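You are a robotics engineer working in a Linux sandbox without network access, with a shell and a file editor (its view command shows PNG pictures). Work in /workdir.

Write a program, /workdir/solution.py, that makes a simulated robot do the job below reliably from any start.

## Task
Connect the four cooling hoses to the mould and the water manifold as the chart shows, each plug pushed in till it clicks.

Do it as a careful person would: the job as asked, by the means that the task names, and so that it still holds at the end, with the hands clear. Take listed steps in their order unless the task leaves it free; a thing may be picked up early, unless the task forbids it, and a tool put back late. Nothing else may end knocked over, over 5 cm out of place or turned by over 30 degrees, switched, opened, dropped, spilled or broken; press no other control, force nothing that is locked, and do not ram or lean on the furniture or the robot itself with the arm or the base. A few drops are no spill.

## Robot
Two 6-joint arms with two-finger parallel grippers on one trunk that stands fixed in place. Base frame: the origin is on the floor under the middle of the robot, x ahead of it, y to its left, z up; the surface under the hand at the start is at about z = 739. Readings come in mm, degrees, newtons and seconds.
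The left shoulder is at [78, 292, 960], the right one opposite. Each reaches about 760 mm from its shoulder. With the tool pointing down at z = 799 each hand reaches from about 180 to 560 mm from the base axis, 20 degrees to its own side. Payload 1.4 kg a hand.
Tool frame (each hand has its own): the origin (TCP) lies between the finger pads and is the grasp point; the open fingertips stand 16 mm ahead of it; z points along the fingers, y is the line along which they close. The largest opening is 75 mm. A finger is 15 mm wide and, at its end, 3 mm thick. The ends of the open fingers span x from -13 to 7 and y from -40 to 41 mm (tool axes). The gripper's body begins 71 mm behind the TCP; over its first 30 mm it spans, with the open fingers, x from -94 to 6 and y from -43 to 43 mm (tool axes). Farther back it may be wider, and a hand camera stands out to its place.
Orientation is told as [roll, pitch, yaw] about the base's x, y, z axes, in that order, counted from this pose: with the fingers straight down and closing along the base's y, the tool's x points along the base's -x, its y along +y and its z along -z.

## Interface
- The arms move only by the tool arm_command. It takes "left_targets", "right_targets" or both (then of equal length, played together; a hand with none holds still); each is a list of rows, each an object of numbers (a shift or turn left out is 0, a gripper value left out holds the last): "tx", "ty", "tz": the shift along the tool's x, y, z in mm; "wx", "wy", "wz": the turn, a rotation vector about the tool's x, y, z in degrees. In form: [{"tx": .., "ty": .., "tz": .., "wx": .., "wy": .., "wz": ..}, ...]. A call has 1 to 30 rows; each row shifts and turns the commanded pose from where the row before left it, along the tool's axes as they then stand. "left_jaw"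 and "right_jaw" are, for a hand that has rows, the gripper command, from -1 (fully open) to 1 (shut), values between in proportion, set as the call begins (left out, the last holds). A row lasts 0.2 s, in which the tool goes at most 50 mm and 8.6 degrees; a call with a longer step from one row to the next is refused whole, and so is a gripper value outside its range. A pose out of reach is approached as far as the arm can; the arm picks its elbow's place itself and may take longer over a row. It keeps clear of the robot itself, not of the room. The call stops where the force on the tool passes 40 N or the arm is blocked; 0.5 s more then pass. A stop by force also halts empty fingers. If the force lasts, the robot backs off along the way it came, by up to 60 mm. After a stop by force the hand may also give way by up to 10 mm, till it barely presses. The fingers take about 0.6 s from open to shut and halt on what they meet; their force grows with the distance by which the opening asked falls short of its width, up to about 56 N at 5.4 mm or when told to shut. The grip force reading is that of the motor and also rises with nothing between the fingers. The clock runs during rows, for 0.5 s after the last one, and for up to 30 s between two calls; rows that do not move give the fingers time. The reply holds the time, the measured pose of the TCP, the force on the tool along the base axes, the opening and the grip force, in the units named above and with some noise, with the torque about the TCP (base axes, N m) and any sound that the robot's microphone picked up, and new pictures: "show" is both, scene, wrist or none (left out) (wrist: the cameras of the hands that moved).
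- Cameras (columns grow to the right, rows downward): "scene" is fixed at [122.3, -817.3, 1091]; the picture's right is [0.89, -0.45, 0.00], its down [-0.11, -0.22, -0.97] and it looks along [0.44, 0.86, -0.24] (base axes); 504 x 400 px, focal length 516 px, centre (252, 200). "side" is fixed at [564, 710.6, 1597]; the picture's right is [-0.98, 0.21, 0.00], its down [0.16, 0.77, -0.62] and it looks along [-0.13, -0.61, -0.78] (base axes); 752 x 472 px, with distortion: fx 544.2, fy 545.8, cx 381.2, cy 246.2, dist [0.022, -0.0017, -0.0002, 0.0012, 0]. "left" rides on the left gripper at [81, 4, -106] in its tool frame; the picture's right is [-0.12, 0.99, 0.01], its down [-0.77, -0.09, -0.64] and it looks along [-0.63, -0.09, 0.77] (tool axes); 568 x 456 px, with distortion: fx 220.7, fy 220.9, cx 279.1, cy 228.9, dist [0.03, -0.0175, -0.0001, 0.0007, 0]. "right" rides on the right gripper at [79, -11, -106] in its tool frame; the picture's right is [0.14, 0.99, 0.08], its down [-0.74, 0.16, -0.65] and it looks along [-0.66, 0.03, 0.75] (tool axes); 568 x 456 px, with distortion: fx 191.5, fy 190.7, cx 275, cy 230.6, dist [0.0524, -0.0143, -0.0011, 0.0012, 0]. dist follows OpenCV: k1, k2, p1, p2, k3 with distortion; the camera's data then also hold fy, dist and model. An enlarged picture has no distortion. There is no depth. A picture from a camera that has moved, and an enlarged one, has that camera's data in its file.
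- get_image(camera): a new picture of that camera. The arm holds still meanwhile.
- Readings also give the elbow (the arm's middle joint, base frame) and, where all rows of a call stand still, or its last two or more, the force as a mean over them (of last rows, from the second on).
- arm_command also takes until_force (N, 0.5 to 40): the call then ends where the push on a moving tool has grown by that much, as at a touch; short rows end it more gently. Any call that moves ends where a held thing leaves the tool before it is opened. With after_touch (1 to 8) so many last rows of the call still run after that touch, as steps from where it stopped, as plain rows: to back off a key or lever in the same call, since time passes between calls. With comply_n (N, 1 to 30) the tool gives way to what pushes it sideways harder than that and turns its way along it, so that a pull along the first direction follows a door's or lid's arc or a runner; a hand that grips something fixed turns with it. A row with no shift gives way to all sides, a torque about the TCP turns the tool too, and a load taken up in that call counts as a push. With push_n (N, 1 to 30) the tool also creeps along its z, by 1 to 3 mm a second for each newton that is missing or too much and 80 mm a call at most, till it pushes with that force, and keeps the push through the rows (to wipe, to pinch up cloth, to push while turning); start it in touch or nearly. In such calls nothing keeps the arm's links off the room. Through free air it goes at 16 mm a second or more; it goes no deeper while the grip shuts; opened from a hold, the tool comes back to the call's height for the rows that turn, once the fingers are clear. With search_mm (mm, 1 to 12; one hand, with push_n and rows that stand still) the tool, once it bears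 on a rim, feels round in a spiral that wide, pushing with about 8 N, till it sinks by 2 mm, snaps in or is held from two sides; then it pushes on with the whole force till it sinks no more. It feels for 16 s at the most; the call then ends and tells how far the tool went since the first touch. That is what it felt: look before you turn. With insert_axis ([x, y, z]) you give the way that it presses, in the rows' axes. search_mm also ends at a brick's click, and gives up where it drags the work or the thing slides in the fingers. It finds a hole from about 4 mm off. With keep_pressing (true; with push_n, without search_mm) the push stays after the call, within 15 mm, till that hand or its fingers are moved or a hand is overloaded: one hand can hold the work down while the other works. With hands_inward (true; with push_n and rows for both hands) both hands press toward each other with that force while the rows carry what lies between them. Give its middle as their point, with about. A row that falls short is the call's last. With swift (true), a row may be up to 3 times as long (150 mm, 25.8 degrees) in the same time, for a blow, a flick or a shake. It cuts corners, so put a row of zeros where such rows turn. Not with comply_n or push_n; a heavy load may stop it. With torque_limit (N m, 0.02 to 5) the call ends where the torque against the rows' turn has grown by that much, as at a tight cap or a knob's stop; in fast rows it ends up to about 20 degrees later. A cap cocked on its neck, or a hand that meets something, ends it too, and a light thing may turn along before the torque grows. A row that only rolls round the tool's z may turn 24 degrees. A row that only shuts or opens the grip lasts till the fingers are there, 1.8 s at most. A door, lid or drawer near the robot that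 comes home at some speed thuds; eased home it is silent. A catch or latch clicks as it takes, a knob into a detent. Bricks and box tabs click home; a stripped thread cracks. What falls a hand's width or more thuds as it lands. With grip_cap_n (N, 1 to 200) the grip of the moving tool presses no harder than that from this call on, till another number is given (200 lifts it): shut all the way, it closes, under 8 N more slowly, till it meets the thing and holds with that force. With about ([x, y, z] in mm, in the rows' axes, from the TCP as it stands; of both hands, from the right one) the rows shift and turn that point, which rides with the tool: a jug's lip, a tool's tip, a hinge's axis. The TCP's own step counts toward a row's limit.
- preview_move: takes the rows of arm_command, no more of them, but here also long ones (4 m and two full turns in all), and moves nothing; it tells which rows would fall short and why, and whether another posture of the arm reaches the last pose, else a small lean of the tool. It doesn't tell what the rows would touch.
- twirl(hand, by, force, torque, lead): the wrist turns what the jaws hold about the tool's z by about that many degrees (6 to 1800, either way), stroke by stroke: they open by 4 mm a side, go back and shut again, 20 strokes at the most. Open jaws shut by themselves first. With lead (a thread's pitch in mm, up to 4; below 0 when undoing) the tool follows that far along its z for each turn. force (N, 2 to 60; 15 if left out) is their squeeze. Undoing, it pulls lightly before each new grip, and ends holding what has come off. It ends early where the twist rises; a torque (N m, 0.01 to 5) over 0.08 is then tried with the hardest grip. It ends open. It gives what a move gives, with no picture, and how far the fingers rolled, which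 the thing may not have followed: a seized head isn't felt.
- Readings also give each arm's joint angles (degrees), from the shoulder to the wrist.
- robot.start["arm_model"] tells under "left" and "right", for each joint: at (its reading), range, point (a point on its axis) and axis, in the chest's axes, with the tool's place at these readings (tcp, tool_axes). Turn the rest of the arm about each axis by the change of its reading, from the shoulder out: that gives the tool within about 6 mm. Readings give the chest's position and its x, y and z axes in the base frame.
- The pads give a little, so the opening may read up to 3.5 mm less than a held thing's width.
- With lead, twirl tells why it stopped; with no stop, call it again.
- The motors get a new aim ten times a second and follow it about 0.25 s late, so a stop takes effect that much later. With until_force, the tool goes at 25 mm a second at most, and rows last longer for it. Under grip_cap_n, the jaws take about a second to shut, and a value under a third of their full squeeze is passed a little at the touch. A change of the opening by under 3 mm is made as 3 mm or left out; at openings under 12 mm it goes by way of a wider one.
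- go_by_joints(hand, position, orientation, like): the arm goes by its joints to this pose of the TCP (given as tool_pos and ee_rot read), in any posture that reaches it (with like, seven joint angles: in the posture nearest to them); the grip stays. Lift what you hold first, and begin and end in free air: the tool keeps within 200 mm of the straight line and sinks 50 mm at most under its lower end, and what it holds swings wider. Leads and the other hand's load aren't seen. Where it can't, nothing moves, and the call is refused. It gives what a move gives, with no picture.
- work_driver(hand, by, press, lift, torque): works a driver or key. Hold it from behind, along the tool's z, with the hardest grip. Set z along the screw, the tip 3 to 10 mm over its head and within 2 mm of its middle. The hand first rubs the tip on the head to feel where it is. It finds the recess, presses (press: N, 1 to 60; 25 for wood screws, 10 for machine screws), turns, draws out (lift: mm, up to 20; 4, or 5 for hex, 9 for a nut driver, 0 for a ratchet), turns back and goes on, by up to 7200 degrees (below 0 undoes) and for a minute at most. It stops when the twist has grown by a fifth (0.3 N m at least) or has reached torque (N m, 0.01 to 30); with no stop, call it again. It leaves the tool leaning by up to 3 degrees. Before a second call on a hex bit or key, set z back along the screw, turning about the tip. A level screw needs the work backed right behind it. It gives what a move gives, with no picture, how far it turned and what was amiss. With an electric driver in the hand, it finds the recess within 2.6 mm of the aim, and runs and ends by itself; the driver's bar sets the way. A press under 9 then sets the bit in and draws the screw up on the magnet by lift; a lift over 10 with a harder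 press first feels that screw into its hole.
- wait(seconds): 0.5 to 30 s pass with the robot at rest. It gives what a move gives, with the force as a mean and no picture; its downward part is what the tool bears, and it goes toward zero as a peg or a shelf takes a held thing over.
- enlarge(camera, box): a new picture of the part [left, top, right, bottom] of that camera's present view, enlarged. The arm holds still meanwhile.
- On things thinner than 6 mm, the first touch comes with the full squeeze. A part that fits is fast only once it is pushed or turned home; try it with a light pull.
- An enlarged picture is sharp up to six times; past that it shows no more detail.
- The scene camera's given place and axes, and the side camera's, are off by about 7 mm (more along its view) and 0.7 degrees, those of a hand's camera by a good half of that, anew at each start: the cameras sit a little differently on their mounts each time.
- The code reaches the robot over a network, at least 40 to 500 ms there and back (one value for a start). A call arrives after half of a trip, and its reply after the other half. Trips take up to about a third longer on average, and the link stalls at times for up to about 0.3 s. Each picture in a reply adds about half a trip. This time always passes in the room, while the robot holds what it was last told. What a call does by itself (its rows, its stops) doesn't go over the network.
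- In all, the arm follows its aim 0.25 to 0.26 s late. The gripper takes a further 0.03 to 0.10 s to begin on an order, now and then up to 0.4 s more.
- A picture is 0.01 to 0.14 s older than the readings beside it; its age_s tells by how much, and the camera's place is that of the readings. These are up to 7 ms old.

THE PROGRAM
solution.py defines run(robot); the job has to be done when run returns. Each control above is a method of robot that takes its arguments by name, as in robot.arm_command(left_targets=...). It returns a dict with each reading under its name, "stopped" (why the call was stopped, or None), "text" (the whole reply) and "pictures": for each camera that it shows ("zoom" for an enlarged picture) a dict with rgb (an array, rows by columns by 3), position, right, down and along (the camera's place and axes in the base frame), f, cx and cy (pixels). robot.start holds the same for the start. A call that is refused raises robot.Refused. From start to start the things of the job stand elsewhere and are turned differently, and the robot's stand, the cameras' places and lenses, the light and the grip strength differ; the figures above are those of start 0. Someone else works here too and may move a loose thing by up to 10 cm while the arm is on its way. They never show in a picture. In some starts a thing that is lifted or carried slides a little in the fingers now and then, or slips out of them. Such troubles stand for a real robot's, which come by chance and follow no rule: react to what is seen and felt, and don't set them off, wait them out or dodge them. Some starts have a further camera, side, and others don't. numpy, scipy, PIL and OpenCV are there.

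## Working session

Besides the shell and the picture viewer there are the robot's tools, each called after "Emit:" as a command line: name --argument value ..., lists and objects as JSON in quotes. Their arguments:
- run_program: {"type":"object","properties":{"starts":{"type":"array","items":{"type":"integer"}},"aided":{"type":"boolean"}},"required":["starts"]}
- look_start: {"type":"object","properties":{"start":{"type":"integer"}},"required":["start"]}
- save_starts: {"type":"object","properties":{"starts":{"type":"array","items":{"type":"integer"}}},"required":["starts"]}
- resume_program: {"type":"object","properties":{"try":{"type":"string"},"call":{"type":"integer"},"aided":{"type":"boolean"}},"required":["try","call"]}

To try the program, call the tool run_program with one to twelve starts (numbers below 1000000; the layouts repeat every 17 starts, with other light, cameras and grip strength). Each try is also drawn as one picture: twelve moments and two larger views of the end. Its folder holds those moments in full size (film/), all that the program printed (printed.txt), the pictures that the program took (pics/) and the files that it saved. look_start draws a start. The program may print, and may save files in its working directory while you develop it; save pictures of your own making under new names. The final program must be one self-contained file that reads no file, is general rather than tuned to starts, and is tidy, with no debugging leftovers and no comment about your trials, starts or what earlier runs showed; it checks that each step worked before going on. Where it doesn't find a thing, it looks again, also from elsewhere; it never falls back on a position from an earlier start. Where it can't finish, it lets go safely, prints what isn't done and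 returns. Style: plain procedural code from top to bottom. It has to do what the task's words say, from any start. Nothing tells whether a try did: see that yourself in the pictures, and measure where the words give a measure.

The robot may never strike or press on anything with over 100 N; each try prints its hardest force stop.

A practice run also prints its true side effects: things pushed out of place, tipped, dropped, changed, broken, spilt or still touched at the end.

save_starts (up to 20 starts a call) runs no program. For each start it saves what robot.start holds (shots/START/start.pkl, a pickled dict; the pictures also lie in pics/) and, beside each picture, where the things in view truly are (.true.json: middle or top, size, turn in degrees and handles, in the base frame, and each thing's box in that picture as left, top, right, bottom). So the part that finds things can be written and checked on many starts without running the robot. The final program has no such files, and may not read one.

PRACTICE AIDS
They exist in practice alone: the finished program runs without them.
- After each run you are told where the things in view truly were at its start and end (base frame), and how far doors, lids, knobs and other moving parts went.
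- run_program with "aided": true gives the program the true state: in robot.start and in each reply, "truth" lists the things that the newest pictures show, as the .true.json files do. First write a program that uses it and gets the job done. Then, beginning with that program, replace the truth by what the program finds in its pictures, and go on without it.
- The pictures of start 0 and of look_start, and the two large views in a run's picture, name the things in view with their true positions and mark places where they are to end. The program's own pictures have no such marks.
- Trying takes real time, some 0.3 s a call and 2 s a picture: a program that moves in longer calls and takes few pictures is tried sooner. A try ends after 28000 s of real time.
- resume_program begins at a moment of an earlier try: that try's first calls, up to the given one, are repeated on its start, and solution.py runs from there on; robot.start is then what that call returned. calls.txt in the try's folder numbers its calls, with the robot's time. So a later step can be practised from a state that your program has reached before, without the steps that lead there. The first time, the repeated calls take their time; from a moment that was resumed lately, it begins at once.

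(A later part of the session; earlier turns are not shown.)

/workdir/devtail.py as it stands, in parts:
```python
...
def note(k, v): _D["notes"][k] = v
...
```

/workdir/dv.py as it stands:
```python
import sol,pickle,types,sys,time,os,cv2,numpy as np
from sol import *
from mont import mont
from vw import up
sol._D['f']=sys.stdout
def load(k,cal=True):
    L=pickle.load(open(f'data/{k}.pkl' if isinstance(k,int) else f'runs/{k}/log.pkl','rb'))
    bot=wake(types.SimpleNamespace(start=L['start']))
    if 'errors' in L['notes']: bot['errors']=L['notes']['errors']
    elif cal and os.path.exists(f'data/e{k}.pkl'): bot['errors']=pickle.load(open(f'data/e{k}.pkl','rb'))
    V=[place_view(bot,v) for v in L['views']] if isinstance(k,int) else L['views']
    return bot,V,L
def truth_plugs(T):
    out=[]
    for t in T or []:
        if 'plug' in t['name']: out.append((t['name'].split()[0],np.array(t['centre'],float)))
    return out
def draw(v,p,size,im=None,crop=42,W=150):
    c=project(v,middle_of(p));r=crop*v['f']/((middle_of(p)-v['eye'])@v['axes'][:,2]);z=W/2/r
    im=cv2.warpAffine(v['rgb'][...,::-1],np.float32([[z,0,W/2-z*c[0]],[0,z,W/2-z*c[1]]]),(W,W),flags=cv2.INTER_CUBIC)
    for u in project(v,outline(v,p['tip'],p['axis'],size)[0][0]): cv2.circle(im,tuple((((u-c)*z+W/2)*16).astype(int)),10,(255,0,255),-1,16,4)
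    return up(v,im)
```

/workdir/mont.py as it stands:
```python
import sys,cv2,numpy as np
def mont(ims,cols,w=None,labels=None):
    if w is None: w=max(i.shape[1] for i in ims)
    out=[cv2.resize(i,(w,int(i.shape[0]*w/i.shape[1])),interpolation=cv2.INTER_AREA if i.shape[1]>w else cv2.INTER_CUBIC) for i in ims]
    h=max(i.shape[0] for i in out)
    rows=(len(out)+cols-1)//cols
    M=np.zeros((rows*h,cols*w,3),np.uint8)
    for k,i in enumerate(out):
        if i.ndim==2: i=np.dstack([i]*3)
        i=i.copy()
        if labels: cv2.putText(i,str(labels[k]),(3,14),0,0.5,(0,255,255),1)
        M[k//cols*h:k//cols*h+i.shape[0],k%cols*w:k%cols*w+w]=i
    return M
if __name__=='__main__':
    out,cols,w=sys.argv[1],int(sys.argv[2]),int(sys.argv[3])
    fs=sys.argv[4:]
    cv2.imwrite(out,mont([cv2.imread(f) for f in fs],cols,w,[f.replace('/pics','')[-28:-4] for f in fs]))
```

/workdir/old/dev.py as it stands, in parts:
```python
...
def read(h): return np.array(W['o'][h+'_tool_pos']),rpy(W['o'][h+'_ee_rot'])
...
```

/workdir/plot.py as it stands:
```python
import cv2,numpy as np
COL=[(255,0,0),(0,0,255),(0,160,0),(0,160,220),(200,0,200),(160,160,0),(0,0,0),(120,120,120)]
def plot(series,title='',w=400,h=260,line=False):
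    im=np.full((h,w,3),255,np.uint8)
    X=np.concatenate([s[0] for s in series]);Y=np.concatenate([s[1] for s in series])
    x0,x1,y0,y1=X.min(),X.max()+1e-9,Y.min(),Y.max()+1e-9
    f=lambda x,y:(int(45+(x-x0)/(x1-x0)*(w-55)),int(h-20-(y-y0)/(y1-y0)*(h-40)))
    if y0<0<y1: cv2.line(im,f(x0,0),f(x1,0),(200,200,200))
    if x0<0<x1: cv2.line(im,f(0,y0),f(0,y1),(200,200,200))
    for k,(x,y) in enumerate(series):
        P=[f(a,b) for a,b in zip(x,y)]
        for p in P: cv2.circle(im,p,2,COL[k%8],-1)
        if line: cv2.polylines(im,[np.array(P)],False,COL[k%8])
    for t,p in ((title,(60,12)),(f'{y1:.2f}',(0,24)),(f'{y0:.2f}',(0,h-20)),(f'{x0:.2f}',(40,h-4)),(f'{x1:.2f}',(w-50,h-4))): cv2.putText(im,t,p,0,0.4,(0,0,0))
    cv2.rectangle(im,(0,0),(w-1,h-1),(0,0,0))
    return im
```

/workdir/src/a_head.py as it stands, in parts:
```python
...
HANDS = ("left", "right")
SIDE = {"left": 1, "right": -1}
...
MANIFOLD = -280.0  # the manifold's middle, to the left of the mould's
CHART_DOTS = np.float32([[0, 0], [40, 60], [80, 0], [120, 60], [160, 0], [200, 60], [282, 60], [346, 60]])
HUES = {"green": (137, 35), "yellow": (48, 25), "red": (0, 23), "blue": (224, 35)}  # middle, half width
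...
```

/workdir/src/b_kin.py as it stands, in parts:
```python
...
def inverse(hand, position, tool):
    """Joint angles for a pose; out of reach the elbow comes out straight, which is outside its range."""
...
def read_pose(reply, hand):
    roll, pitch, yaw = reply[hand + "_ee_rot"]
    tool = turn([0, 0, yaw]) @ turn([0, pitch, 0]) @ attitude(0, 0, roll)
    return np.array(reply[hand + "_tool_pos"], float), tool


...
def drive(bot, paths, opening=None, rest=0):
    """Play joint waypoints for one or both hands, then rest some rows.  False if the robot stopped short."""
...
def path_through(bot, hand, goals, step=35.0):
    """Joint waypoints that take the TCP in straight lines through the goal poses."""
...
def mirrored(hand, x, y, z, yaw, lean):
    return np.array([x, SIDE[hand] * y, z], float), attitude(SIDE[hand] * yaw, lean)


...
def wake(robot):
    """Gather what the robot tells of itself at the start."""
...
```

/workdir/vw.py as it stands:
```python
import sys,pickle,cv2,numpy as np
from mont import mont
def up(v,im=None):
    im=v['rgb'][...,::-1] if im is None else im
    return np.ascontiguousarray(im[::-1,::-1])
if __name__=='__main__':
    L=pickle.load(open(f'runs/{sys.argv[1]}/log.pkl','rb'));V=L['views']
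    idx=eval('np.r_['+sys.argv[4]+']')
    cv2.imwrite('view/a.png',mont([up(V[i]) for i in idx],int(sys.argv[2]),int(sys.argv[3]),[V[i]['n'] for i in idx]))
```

```bash
cd /workdir && sed -n 4,135p runs/011_start0/log.txt | tr -d "'," | sed 's/np.float32//g;s/array//g;s/hand: //;s/  */ /g' | cut -c1-190; tail -1 runs/011_start0/log.txt
```

```text
{green: [5 3] yellow: [2 6] red: [4 RETURN] blue: [1 FLOW]}
SURVEY 50 call 68 [(b -168 -359 10 -91 100) (b -156 213 9 74 99) (r -115 -322 10 -96 98) (r -95 231 9 85 98) (y -55 282 9 107 96) (g -31 -145 9 87 95) (g -22 -428 9 -85 95) (y -73 -14 10 -10
options [(22 6 l True) (24 3 r True) (24 5 r True) (29 4 l True) (29 FLOW l True) (30 1 l True) (32 5 r False)]
 above 54 [(([-77.7 -41.6 11. ]) [(1.0)])] {left yaw: 0 lean: 33.0 back: 42.5 roll: 0 opening: 22}
 behind 55 [-77.6 -41.8 9.6] 2.1 1.0 0.78 {left yaw: 0 lean: 33.0 back: 42.5 roll: 0 opening: 22}
 settle [-0.6 1. 2.7]
 settle [-0.3 -0.7 -1.9]
 settle [0.8 0.7 0.8]
 down [1.4 8.2 3.5]
 shut [0.7 0.5 1.9] 0.0
STEP yellow 6 left ready False
SURVEY 56 call 87 [(b -168 -359 9 -90 99) (r -114 -322 9 -93 99) (b -157 213 10 74 97) (r -94 232 9 80 96) (g -22 -428 9 -85 96) (y -96 -10 9 -112 94) (y -55 281 9 103 93) (g -32 -146 9 87 9
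options [(21 5 r True) (23 3 r True) (29 4 l True) (30 FLOW l True) (30 1 l True) (32 FLOW r True) (33 5 r False)]
 above 60 [(([ -31. -115.4 9.8]) [(0.99581057)])] {right yaw: 0 lean: 33.0 back: 42.5 roll: -16 opening: 30}
 behind 61 [ -30.9 -116.5 7.9] -4.23 0.95 0.72 {right yaw: 0 lean: 33.0 back: 42.5 roll: -16 opening: 30}
 settle [-1.6 -2.2 0.8]
 settle [0.7 1.2 1.6]
 settle [ 0.9 -0.5 -4. ]
 down [0. 1.4 1.4]
 shut [0.8 0.1 1.9] 16.64
 port 62 0.95 [ 0. -3.2 -0.4]
 port 63 0.88 [-0. 0.2 0.8]
 hold 62 0.86 [45.1 0. -9.4] [0. 4.7]
 fits 1.41 1.41
 lay at [ -80. -143.5 10.7] 86.68 10
STEP green 5 right ready False
SURVEY 64 call 117 [(b -181 -360 9 -91 100) (g -132 -423 9 -107 99) (g -74 -143 9 77 97) (b -156 212 9 77 97) (r -93 232 9 79 95) (y -96 -11 9 -110 94) (y -54 281 9 104 94)]
options [(22 3 l True) (25 5 r True) (29 4 l True) (29 FLOW l True) (30 1 l True) (32 3 r False) (36 2 l False)]
 above 68 [(([-138.8 -449.2 7.6]) [(0.83185667)])] {left yaw: 0 lean: 33.0 back: 42.5 roll: 16 opening: 30}
 behind 69 [-137.3 -450.4 5.8] -0.93 0.75 0.82 {left yaw: 0 lean: 33.0 back: 42.5 roll: 16 opening: 30}
 settle [-1.5 0. -1.2]
 settle [0.5 1.5 0.1]
 settle [0.7 0.3 1.7]
 down [1.2 0.3 3. ]
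 shut [1.3 0. 2.6] 16.64
 port 70 0.94 [-0. 1.8 0.8]
 port 71 0.72 [-0. 1. 0.4]
 hold 70 0.79 [ 38.4 -0.7 -12.3] [-0.9 -2.6]
 fits 6.53 6.53
 settle [ 1.8 -0.5 0.6]
 settle [ 0.2 -0.3 0.3]
 entered (0 0) [-1.3 1.6 -4.3]
 push 3.0 [-1.8 1.6 -3.7] 5.11
 push 6.0 [-1. 3.3 -3.2] 5.08
 push 9.0 [-1.1 4. -3.3] 9.15
 push 12.0 [-0.9 4.3 -2.9] 11.65
 eased [-1.3 0.9 -1.2] False
 port 72 0.94 [ 0. -0.6 1. ]
 port 73 0.77 [ 0. -0.8 0.6]
 hold 72 0.78 [ 39.1 -0.5 -12.6] [-0.7 -3.2]
 fits 7.57 7.57
 settle [ 0.2 0.8 -0.7]
 settle [-0.9 -0.3 0.8]
 settle [0.1 0.8 1.8]
 entered (0 0) [ 0.1 1.4 -7.9]
 push 3.0 [-0.3 1.4 -6.4] 3.29
 push 6.0 [-0. 2.1 -6.3] 5.34
 push 9.0 [ 0.2 2.4 -6. ] 6.62
 push 12.0 [-0.2 2.8 -6.4] 11.24
 eased [-0.2 0.4 -3.9] False
 port 74 0.94 [-0. 0.8 0.8]
 port 75 0.75 [ 0. -0.8 0.4]
 hold 74 0.79 [ 38.2 -0.5 -13.7] [-0.5 -5. ]
 fits 7.88 7.88
 settle [-1.5 0.3 -0.5]
 settle [0.4 0.2 2.1]
 settle [ 1.4 -0.5 -2. ]
 entered (0 -2) [-0.6 1.3 -4.6]
 push 3.0 [-0.5 1.8 -4.1] 3.23
 push 6.0 [-0.3 3. -4.1] 5.65
 push 9.0 [-0.1 3.3 -3.7] 8.98
 push 12.0 [-0.4 3.7 -3.9] 11.9
 eased [-0.9 0.9 -2.5] False
 port 76 0.94 [-0. 0.2 1. ]
 port 77 0.79 [ 0. -0.8 0.6]
 hold 76 0.8 [ 38.1 -0.4 -15.5] [-0.4 -7.7]
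 fits 9.31 9.31
 settle [-1. 1. 0.3]
 settle [ 1.1 -0.3 1.9]
 settle [-0.7 -1.5 0.1]
 entered (2 0) [ 0.4 2.8 -4.2]
 push 3.0 [-0. 2.8 -4.1] 2.02
 push 6.0 [ 0.1 3.2 -3.5] 5.68
 push 9.0 [ 0.1 3.6 -4. ] 10.15
 push 12.0 [ 0.3 4. -3.8] 8.66
 eased [-0.6 2.5 -3.3] False
 port 78 0.94 [ 0. -1.8 1. ]
 port 79 0.8 [ 0. -0.6 0.8]
 hold 78 0.81 [ 37.9 -0.4 -15.8] [-0.4 -8.6]
 fits 9.55 9.55
 settle [-1.5 0.6 1. ]
 settle [-2.2 0.5 -2.2]
 settle [2.1 0.1 2.7]
 entered (-2 0) [ 0.2 0. -6. ]
 push 3.0 [ 0.2 0.6 -4.6] 2.3
 push 6.0 [ 0.4 0.9 -4.4] 6.47
 push 9.0 [ 0.4 1.4 -4.8] 8.45
 push 12.0 [ 0.3 2.1 -4.8] 11.31
 eased [-0.5 -0.8 -4. ] False
 port 80 0.94 [ 0. -1.4 0.8]
 port 81 0.8 [ 0. -1. 0.8]
 hold 80 0.81 [ 37.1 -0.4 -16.7] [ -0.4 -10.1]
 fits 9.54 9.54
 settle [-1.5 0.3 0.8]
 settle [ 0.6 -0.3 2.5]
 settle [0.8 0.9 0.8]
 entered (0 2) [1.8 0.9 1. ]
 push 3.0 [2.6 1.2 0.8] 0.93
 push 6.0 [4.4 1.7 0.5] 6.5
 push 9.0 [7.4 2.1 0.4] 7.73
 push 12.0 [8.6 2.7 0.2] 10.72
 push 15.0 [9.4 3.1 0. ] 15.41
 push 18.0 [ 9.6 3.8 -0.3] 17.41
 !! t 401.4 call 221 [heard: snap]
 push 21.0 [13.6 4.1 -1. ] 19.68
 eased [14.1 1.6 0.6] True
STEP green 3 left ready True
SURVEY 82 call 231 [(b -181 -360 9 -91 100) (r -113 -321 10 -94 98) (b -156 212 9 77 97) (g -104 110 9 66 94) (r -94 232 9 75 94) (y -54 282 9 105 93) (y -96 -6 9 -121 86)]
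options [(21 5 l True) (29 4 l True) (29 FLOW l True) (30 1 l True) (34 5 l False) (36 2 l False) (41 FLOW l False)]
 above 86 [(([-97.4 134. 8. ]) [(0.9697939)])] {left yaw: 0 lean: 33.0 back: 42.5 roll: 0 opening: 30}
 behind 87 [-98.1 132.1 11.4] -6.24 0.97 0.77 {left yaw: 0 lean: 33.0 back: 42.5 roll: 0 opening: 30}
 settle [0.3 1.5 3. ]
 settle [-1.8 0.7 -2.2]
 settle [ 1.1 1. -0.4]
 down [-0.5 -0.7 -0.1]
 shut [-0.4 0.6 -1.5] 6.12
 lay at [-130. 77.1 10.7] 65.25 10
STEP green 5 left ready False
SURVEY 88 call 253 [(r -115 204 9 81 100) (y -40 282 9 100 99) (r -82 -345 10 -83 99) (g -179 93 9 92 98) (y -97 -8 10 -115 96) (b -182 -359 9 -90 71)]
options [(27 6 l True) (28 4 l True) (31 RETURN r True) (32 FLOW l True) (35 5 r True) (35 2 l False) (36 FLOW r True)]
 above 92 [(([-105.8 -34.7 11.2]) [(1.0)])] {left yaw: 0 lean: 33.0 back: 42.5 roll: 0 opening: 30}
 behind 93 [-105.7 -34.7 9.9] 1.5 1.0 0.75 {left yaw: 0 lean: 33.0 back: 42.5 roll: 0 opening: 30}
real time 3411.82 cpu 118.38 calls 871
```

View /workdir/runs/011_start0/film.png

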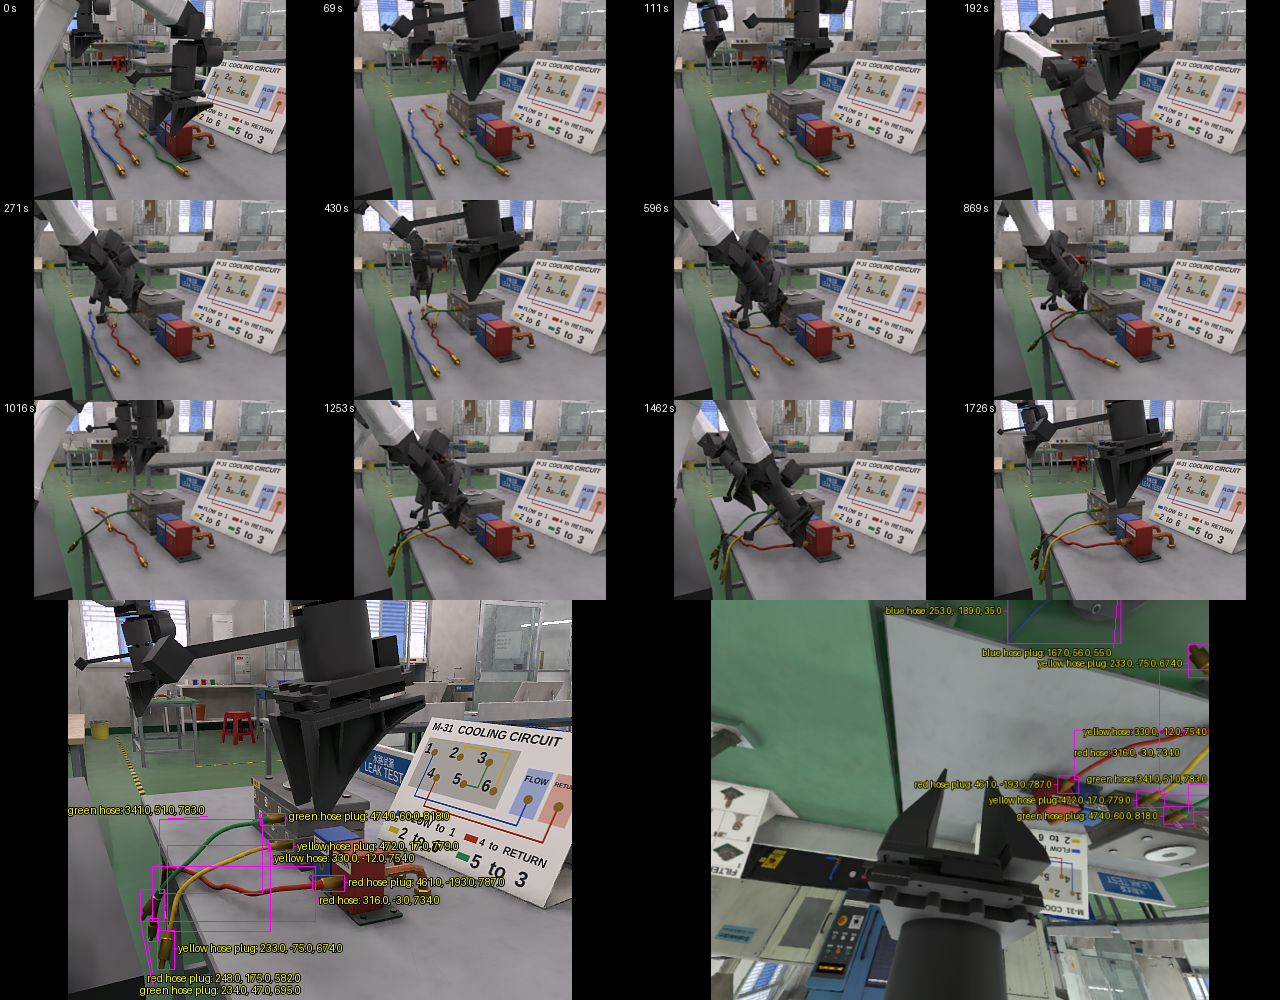

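```bash
cd /workdir; cat > lg.sh <<'E'
#!/bin/bash
grep -E "${2:-.}" runs/$1/log.txt | tr -d "'," | sed 's/np.float32//g;s/array//g;s/hand: //;s/  */ /g' | cut -c1-${3:-200}
E
chmod +x lg.sh; ./lg.sh 011_start0 'STEP|SURVEY|!!|lay at|shut' | tail -n +17 | head -48; ./lg.sh 011_start0 'entered' | tail -n +7 | tr '\n' ' '; ls -la --time-style=full-iso runs/009_start*/log.txt | cut -c30-; tail -qn1 runs/009_start*/log.txt
```

```text
 shut [-1.1 1.8 2.3] 16.64
 lay at [-105. -39.4 10.7] -114.04 10
STEP yellow 6 left ready False
SURVEY 106 call 368 [(b -183 -359 9 -88 98) (r -83 -346 9 -80 97) (g -184 94 9 93 97) (y -107 244 10 115 95) (r -172 200 10 96 94) (b -193 213 10 83 92) (y -83 -59 36 -93 68)]
STEP red RETURN right ready False
SURVEY 111 call 379 [(b -183 -359 10 -90 100) (r -82 -346 10 -85 97) (r -172 199 9 98 97) (g -185 94 10 95 96) (y -106 243 10 117 96) (b -193 213 9 82 95) (y -79 22 10 -103 60) (y -77 -36 9 79 53)]
STEP blue FLOW left ready False
SURVEY 116 call 390 [(b -183 -360 9 -90 99) (r -82 -347 9 -82 98) (r -172 198 9 96 97) (y -106 244 10 117 95) (g -185 93 10 94 95) (b -193 213 10 82 92) (y -84 -53 9 74 55) (y -84 -85 9 -105 55) (y -8
 shut [0.2 1. 2. ] 16.64
 !! t 806.9 call 410 [heard: thud thud thud]
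 lay at [-130. 198.5 10.7] 96.59 10
STEP red 4 left ready False
SURVEY 134 call 494 [(r -97 -344 10 -97 98) (r -128 207 9 96 97) (y -104 247 9 108 96) (y -72 4 10 -94 57) (y -76 -30 9 88 48)]
 shut [ 0.7 -3.8 2.9] 0.0
STEP yellow 2 left ready False
SURVEY 140 call 513 [(r -98 -344 10 -97 100) (y -121 -42 9 -106 97) (r -128 206 9 94 59)]
 !! t 1049.2 call 523 [stopped in row 7 (left hand): the force on the tool passed its limit at 40 N (the readings are from after the stop); the commanded pose is now the measured one]
STEP red 4 left ready False
SURVEY 146 call 531 [(r -100 -343 9 -95 98) (r -137 207 10 96 96) (y -120 -40 9 -105 96) (y -128 254 10 112 95)]
 shut [ 0.6 -4.6 15.5] 0.0
STEP yellow 2 left ready False
SURVEY 152 call 550 [(y -131 259 9 112 98) (r -99 -344 10 -96 98) (y -120 -39 9 -103 97) (r -135 207 10 97 97) (y -105 84 9 73 47)]
 shut [ 0.3 -4.9 5. ] 0.0
STEP yellow 2 left ready False
SURVEY 158 call 568 [(r -100 -344 9 -95 99) (y -120 -35 9 -101 96) (y -157 257 9 121 85) (r -143 204 9 100 75)]
STEP red RETURN right ready False
SURVEY 163 call 579 [(r -100 -343 10 -97 97) (y -120 -34 10 -102 94) (y -157 259 9 123 83) (r -143 206 9 97 61) (y -144 225 9 88 49)]
 shut [0.6 1.1 1.9] 16.83
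 !! t 1388.2 call 684 [heard: snap]
STEP yellow 6 left ready True
SURVEY 181 call 694 [(r -85 -332 9 -81 98)]
 shut [-0.4 -1.2 1.5] 16.83
 !! t 1616.6 call 798 [heard: snap]
STEP red RETURN right ready True
SURVEY 199 call 808 []
SURVEY 203 call 813 []
SURVEY 207 call 818 [(y -213 -165 9 -137 51)]
STEP yellow 2 left ready False
SURVEY 212 call 830 [(y -212 -165 9 53 50)]
STEP yellow 2 left relay False
SURVEY 217 call 841 [(y -212 -168 9 -128 52) (y -235 -231 9 71 50)]
STEP yellow 2 left ready False
 !! t 1696.1 call 848 [right hand out of reach approached as far as the arm can: row 10 (row 10: the arm would meet the other arm; short by 15.0 mm and 0.0 degrees)]
SURVEY 222 call 853 [(y -215 -157 9 21 51)]
 !! t 1704.8 call 855 ["left hand out of reach approached as far as the arm can: row 6 (row 6: the arm would meet the robots body; short by 13.0 mm and 2.0 degrees)" "stopped in row 7 (left hand): the
STEP yellow 2 left ready False
SURVEY 227 call 864 [(y -229 -213 9 72 50)]
STEP yellow 2 right relay False
 entered (0 0) [-0.5 2.5 -5.9]  entered (0 0) [-0.3 2.7 -6.9]  entered (0 -2) [-0.3 2.1 -8.6]  entered (2 0) [-0.6 5. -5.6]  entered (-2 0) [-0.2 -0.9 -2.3]  entered (0 2) [-0.4 2.2 -3. ]  entered (0 0) [-0.7 1.7 -3.4]  entered (0 0) [ 0.4 0.2 -3.7]  entered (0 -2) [-0.2 2. -7.9]  entered (2 0) [ 0.4 0.7 -4. ]  entered (-2 0) [-0.6 -2.8 -4.6]  entered (0 0) [-0.1 2.3 -6.4]  entered (0 0) [ 0.1 5. -5. ]  entered (0 -2) [ 0.2 2.2 -5.3]  entered (2 0) [-0.2 3. -4.6]  entered (-2 0) [-0.4 2. -3.7]  entered (0 2) [ 0.4 1.5 -0.4]  entered (0 0) [ 0.3 -1.3 -5.3]  entered (0 0) [-0.5 -0.9 -4.2]  entered (0 -2) [-0.2 -1.4 -7.7]  entered (2 0) [-0.6 -0.3 -5.7]  entered (-2 0) [ 0.2 -2.1 -6.6]  entered (0 2) [-0.1 -1.3 -2.7] 027-01-04 11:31:34.659620761 +0000 runs/009_start1/log.txt
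027-01-04 11:31:41.262353374 +0000 runs/009_start2/log.txt
027-01-04 11:31:58.243312699 +0000 runs/009_start3/log.txt
027-01-04 11:31:36.165494758 +0000 runs/009_start4/log.txt
027-01-04 11:31:51.415728806 +0000 runs/009_start5/log.txt
027-01-04 11:31:26.920592666 +0000 runs/009_start6/log.txt
027-01-04 11:31:58.492010587 +0000 runs/009_start7/log.txt
027-01-04 11:31:59.000424811 +0000 runs/009_start8/log.txt
real time 56.43 cpu 0.79 calls 64
real time 64.8 cpu 0.81 calls 64
real time 60.9 cpu 0.84 calls 64
real time 57.69 cpu 0.81 calls 64
real time 58.46 cpu 0.84 calls 64
real time 52.14 cpu 0.85 calls 64
real time 60.94 cpu 0.81 calls 64
real time 61.16 cpu 0.84 calls 64
```

```bash
cd /workdir && cp solution.py /tmp/sol_v1.py && python3 - <<'E'
src=''.join(open(f).read() for f in ['src/a_head.py','src/b_kin.py'])
src+='''
def run(robot):
    bot=wake(robot);out=[]
    drive(bot,{'left':path_through(bot,'left',[mirrored('left',420,0,900,0,33)]),'right':path_through(bot,'right',[mirrored('right',420,330,900,0,33)])},20,3)
    q0={h:inverse(h,*bot['command'][h]) for h in HANDS}
    def go(ds,rest=1):
        drive(bot,{h:[q0[h]+d*np.array([1,1,-1,1,1,1]) for d in ds] for h in HANDS},rest=rest)
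        out.append([ds[-1]]+[x for h in HANDS for x in (inverse(h,*read_pose(bot['reply'],h))-q0[h])*[1,1,-1,1,1,1]])
    for d in np.r_[0:1.3:.15,1.2:-1.3:-.15,-1.2:1.3:.15]: go([d])
    for d in (0.6,0,-.6,-1.2,-1.8,-1.2,-.6,0,.6,1.2,1.8): go([d])
    for a,b,n in ((1.8,-1.8,4),(-1.8,1.8,4),(1.8,-1.8,10),(-1.8,1.8,10)):
        go(np.linspace(a,b,n+1)[1:]);go([b],5)
    note('out',np.array(out))
'''
open('solution.py','w').write(src+open('devtail.py').read())
E
```

```text
(no output)
```

Emit:
run_program --starts '[0,3]' --aided true

```text
start 0: the program ran to its end; ended at 72 s after 63 calls; force stops 0; side effects: none; picture: runs/012_start0/film.png
truly, at the start (base frame, mm): blue hose middle [311.0, 59.0, 744.0]; blue hose plug middle [349.0, 340.0, 748.0], turned -16.0 degrees; blue hose plug middle [307.0, -226.0, 748.0], turned -180.0 degrees; red hose middle [389.0, 82.0, 744.0]; red hose plug middle [412.0, 356.0, 748.0], turned -4.0 degrees; red hose plug middle [363.0, -192.0, 748.0], turned 167.0 degrees; yellow hose middle [457.0, 258.0, 745.0]; yellow hose plug middle [455.0, 404.0, 748.0], turned -164.0 degrees; yellow hose plug middle [421.0, 112.0, 748.0], turned -14.0 degrees; green hose middle [445.0, -163.0, 745.0]; green hose plug middle [456.0, -22.0, 748.0], turned 177.0 degrees; green hose plug middle [450.0, -303.0, 748.0], turned 7.0 degrees
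truly, at the end (base frame, mm): blue hose middle [311.0, 59.0, 744.0]; blue hose plug middle [349.0, 340.0, 748.0], turned -16.0 degrees; blue hose plug middle [307.0, -226.0, 748.0], turned -180.0 degrees; red hose middle [389.0, 82.0, 744.0]; red hose plug middle [412.0, 356.0, 748.0], turned -4.0 degrees; red hose plug middle [363.0, -192.0, 748.0], turned 167.0 degrees; yellow hose middle [457.0, 258.0, 745.0]; yellow hose plug middle [455.0, 404.0, 748.0], turned -164.0 degrees; yellow hose plug middle [421.0, 112.0, 748.0], turned -14.0 degrees; green hose middle [445.0, -163.0, 745.0]; green hose plug middle [456.0, -22.0, 748.0], turned 177.0 degrees; green hose plug middle [450.0, -303.0, 748.0], turned 7.0 degrees; cooling chart middle [823.0, -122.0, 866.0], turned -84.0 degrees

start 3: the program ran to its end; ended at 79 s after 63 calls; force stops 0; side effects: none; picture: runs/012_start3/film.png
truly, at the start (base frame, mm): blue hose middle [337.0, 101.0, 736.0]; blue hose plug middle [370.0, 384.0, 741.0], turned -9.0 degrees; blue hose plug middle [308.0, -183.0, 741.0], turned -4.0 degrees; red hose middle [383.0, -12.0, 737.0]; red hose plug middle [446.0, 254.0, 741.0], turned -20.0 degrees; red hose plug middle [348.0, -283.0, 741.0], turned -11.0 degrees; yellow hose middle [492.0, 270.0, 738.0]; yellow hose plug middle [554.0, 408.0, 741.0], turned -30.0 degrees; yellow hose plug middle [445.0, 125.0, 741.0], turned 165.0 degrees; green hose middle [445.0, -141.0, 738.0]; green hose plug middle [474.0, -2.0, 741.0], turned 168.0 degrees; green hose plug middle [414.0, -279.0, 741.0], turned -16.0 degrees
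truly, at the end (base frame, mm): blue hose middle [337.0, 101.0, 736.0]; blue hose plug middle [370.0, 384.0, 741.0], turned -9.0 degrees; blue hose plug middle [308.0, -183.0, 741.0], turned -4.0 degrees; red hose middle [383.0, -12.0, 737.0]; red hose plug middle [446.0, 254.0, 741.0], turned -20.0 degrees; red hose plug middle [348.0, -283.0, 741.0], turned -11.0 degrees; yellow hose middle [492.0, 270.0, 738.0]; yellow hose plug middle [554.0, 408.0, 741.0], turned -30.0 degrees; yellow hose plug middle [445.0, 125.0, 741.0], turned 165.0 degrees; green hose middle [445.0, -141.0, 738.0]; green hose plug middle [474.0, -2.0, 741.0], turned 168.0 degrees; green hose plug middle [414.0, -279.0, 741.0], turned -16.0 degrees; cooling chart middle [772.0, -168.0, 862.0], turned -91.0 degrees
```

```bash
cd /workdir && python3 - <<'E'
import pickle,numpy as np,cv2
from plot import plot
from mont import mont
np.set_printoptions(linewidth=200)
O=[pickle.load(open(f'runs/012_start{k}/log.pkl','rb'))['notes']['out'] for k in (0,3)]
ims=[plot([(o[:43,0],o[:43,1+j+6*h]) for o in O for h in (0,1)],f'j{j+1}',420,320,True) for j in range(6)]
cv2.imwrite('view/a.png',mont(ims,3))
o=O[0];print(np.c_[o[43:,0]*100,(o[43:,:1]-o[43:,1:])*100].round().astype(int))
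E
```

```text
[[  60   16  -30  -38  -25   33   27   -8  -24   -9   -6  -27  -23]
 [   0    4  -36  -13    2    5   -6   -3  -37  -44  -43  -11   -6]
 [ -60  -10  -52  -37  -17  -29  -39    4    2    5  -17   -4   19]
 [-120   -6  -59  -42  -10  -33  -32   -3  -22  -30  -42  -26  -26]
 [-180   -4  -30   -7  -19  -30  -14  -23  -15  -26  -51  -24  -24]
 [-120   25   15   33   18   18   30   11   45   45   21   20   14]
 [ -60   26   27   11   -8   38   56   17   51   49   25   12   18]
 [   0   23   38   25   21   23    5   19   26    9  -16   35   11]
 [  60   29   28   -4    0   41   36   37   27   28   15   58   54]
 [ 120   30   26   24   11   48    9   27   33   28   24   45   42]
 [ 180   25   20    8   11   22   41   24   35   24   22   32   26]
 [-180   -6  -43   -5    0  -34   -9  -24  -29  -54  -63  -43   -9]
 [-180   -5  -45   -9   -6  -28    2  -22  -30  -53  -61  -42   -8]
 [ 180   34   24   40   31   33   18   24   28   12   16   31   25]
 [ 180   34   24   40   31   33   18   24   28   12   16   31   25]
 [-180   -6  -33  -11   -6  -29  -29  -14  -40  -51  -61  -24   -8]
 [-180   -6  -33  -12   -8  -29  -29    1  -45  -51  -58  -12   -4]
 [ 180   26   50   56   44   37   -6   28   37   20    6   23   30]
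 [ 180   28   50   57   45   38   -4   30   36   20    6   24   31]]
```

View /workdir/view/a.png

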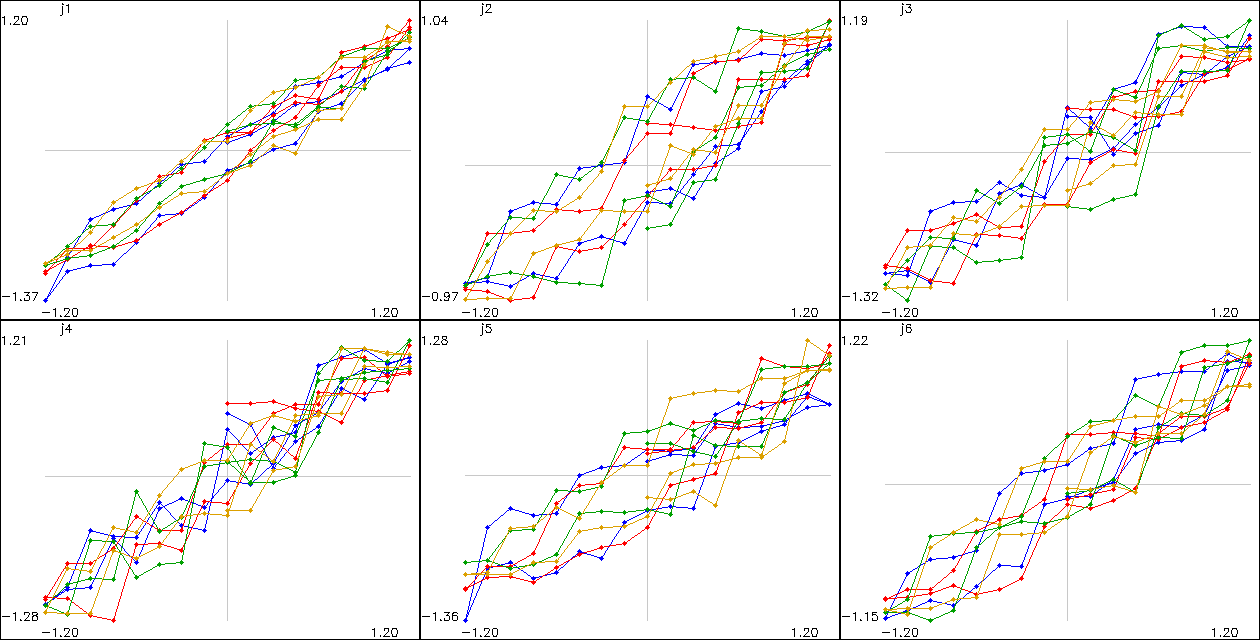

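```bash
cd /workdir && python3 - <<'E'
from dv import *
from plot import plot
ims=[]
for k in (0,3):
  L=pickle.load(open(f'runs/012_start{k}/log.pkl','rb'))
  for h in HANDS:
    T=L['trace'];E=np.array([np.array(o[h+'_tool_pos'])-c[h][0] for c,o in T]);n=np.arange(len(E))
    ims.append(plot([(n,E[:,j]) for j in range(3)],f'{k} {h} xyz',620,250,True))
    sg=-SIDE[h]
    J=np.array([o[h+'_joint angles'] for c,o in T])[:,[0,1,3,4,5,6]]*[sg,1,1,1,sg,sg];M=np.array([inverse(h,*read_pose(o,h)) for c,o in T]);print((J-M).std(0)*100,np.array([o[h+'_joint angles'] for c,o in T])[:,2].std())
    Q=np.array([inverse(h,*c[h]) for c,o in T])
    ims.append(plot([(n[:44],((J-J[0])[:44,j])*(-1 if j==2 else 1)) for j in range(4)],'j1-4',620,250,True))
cv2.imwrite('view/a.png',mont(ims,2))
E
```

```text
[3.7 4.3 6.7 6.7 4.3 4.7] 0.0
[3.6 4.3 4.5 6.1 4.4 3.8] 0.0
[3.9 4.1 6.9 7.  4.5 4.6] 0.0
[3.7 4.1 5.3 5.6 5.1 4.7] 0.0
```

View /workdir/view/a.png

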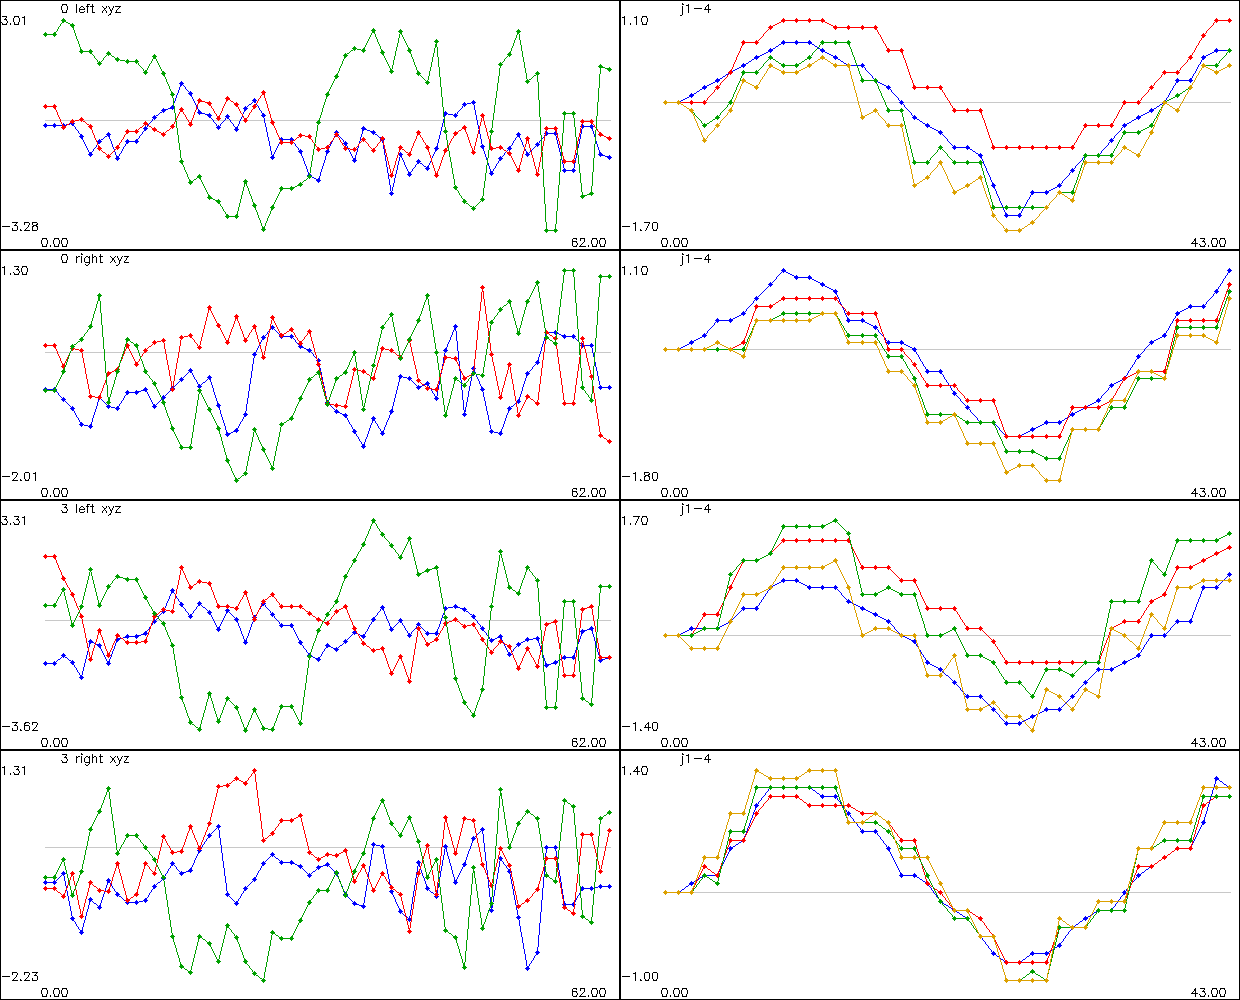

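```bash
cd /workdir && ./lg.sh 011_start0 . 150 | awk '/^SURVEY 106/,/^SURVEY 116/' | grep -v options; ./lg.sh 011_start0 . 150 | awk '/^SURVEY 134/,/^SURVEY 158/' | grep -v options; python3 vw.py 011_start0 6 310 54,55,82,86,87,88,106,110,115,134,138,139,144,145,150,151,156,157
```

```text
SURVEY 106 call 368 [(b -183 -359 9 -88 98) (r -83 -346 9 -80 97) (g -184 94 9 93 97) (y -107 244 10 115 95) (r -172 200 10 96 94) (b -193 213 10 83 9
 above 110 [(([ -78.6 -372.9 12.6]) [(1.0)])] None
STEP red RETURN right ready False
SURVEY 111 call 379 [(b -183 -359 10 -90 100) (r -82 -346 10 -85 97) (r -172 199 9 98 97) (g -185 94 10 95 96) (y -106 243 10 117 96) (b -193 213 9 82
 above 115 [] None
STEP blue FLOW left ready False
SURVEY 116 call 390 [(b -183 -360 9 -90 99) (r -82 -347 9 -82 98) (r -172 198 9 96 97) (y -106 244 10 117 95) (g -185 93 10 94 95) (b -193 213 10 82 9
SURVEY 134 call 494 [(r -97 -344 10 -97 98) (r -128 207 9 96 97) (y -104 247 9 108 96) (y -72 4 10 -94 57) (y -76 -30 9 88 48)]
 above 138 [(([-113.3 272.1 11.2]) [(1.0)])] {left yaw: 0 lean: 33.0 back: 42.5 roll: 0 opening: 30}
 behind 139 [-113.2 272.1 10.5] 2.42 1.0 0.79 {left yaw: 0 lean: 33.0 back: 42.5 roll: 0 opening: 30}
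 settle [4.2 2.8 2.1]
 settle [0.8 0.5 1.3]
 settle [0.6 0.4 2.1]
 down [-2.6 -3.6 17.5]
 shut [ 0.7 -3.8 2.9] 0.0
STEP yellow 2 left ready False
SURVEY 140 call 513 [(r -98 -344 10 -97 100) (y -121 -42 9 -106 97) (r -128 206 9 94 59)]
 above 144 [(([-133. 233.1 13.3]) [(0.9999615)])] {left yaw: 0 lean: 33.0 back: 42.5 roll: 0 opening: 30}
 behind 145 [-132.9 232.8 13.5] 6.1 1.0 0.69 {left yaw: 0 lean: 33.0 back: 42.5 roll: 0 opening: 30}
 settle [4.9 3.2 2.2]
 settle [ 0.2 -0.2 -0.5]
 !! t 1049.2 call 523 [stopped in row 7 (left hand): the force on the tool passed its limit at 40 N (the readings are from after the stop); the comman
STEP red 4 left ready False
SURVEY 146 call 531 [(r -100 -343 9 -95 98) (r -137 207 10 96 96) (y -120 -40 9 -105 96) (y -128 254 10 112 95)]
 above 150 [(([-138.5 276.6 11.3]) [(1.0)])] {left yaw: 0 lean: 33.0 back: 42.5 roll: 8 opening: 30}
 behind 151 [-138.2 276.4 10.8] 1.13 1.0 0.77 {left yaw: 0 lean: 33.0 back: 42.5 roll: 0 opening: 30}
 settle [-0.4 0.1 -1.9]
 settle [ 1.2 -0. 0.6]
 settle [-0.6 -0.8 0. ]
 down [-0. -2. 15.5]
 shut [ 0.6 -4.6 15.5] 0.0
STEP yellow 2 left ready False
SURVEY 152 call 550 [(y -131 259 9 112 98) (r -99 -344 10 -96 98) (y -120 -39 9 -103 97) (r -135 207 10 97 97) (y -105 84 9 73 47)]
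 above 156 [(([-141.8 283. 11.2]) [(1.0)])] {left yaw: 0 lean: 33.0 back: 42.5 roll: 0 opening: 22}
 behind 157 [-141.7 283. 10.9] 3.17 1.0 0.78 {left yaw: 0 lean: 33.0 back: 42.5 roll: 0 opening: 22}
 settle [ 0.1 -0.5 -1.8]
 settle [-0.1 0.3 0.9]
 down [ 0.6 -2.1 18.5]
 shut [ 0.3 -4.9 5. ] 0.0
STEP yellow 2 left ready False
SURVEY 158 call 568 [(r -100 -344 9 -95 99) (y -120 -35 9 -101 96) (y -157 257 9 121 85) (r -143 204 9 100 75)]
```

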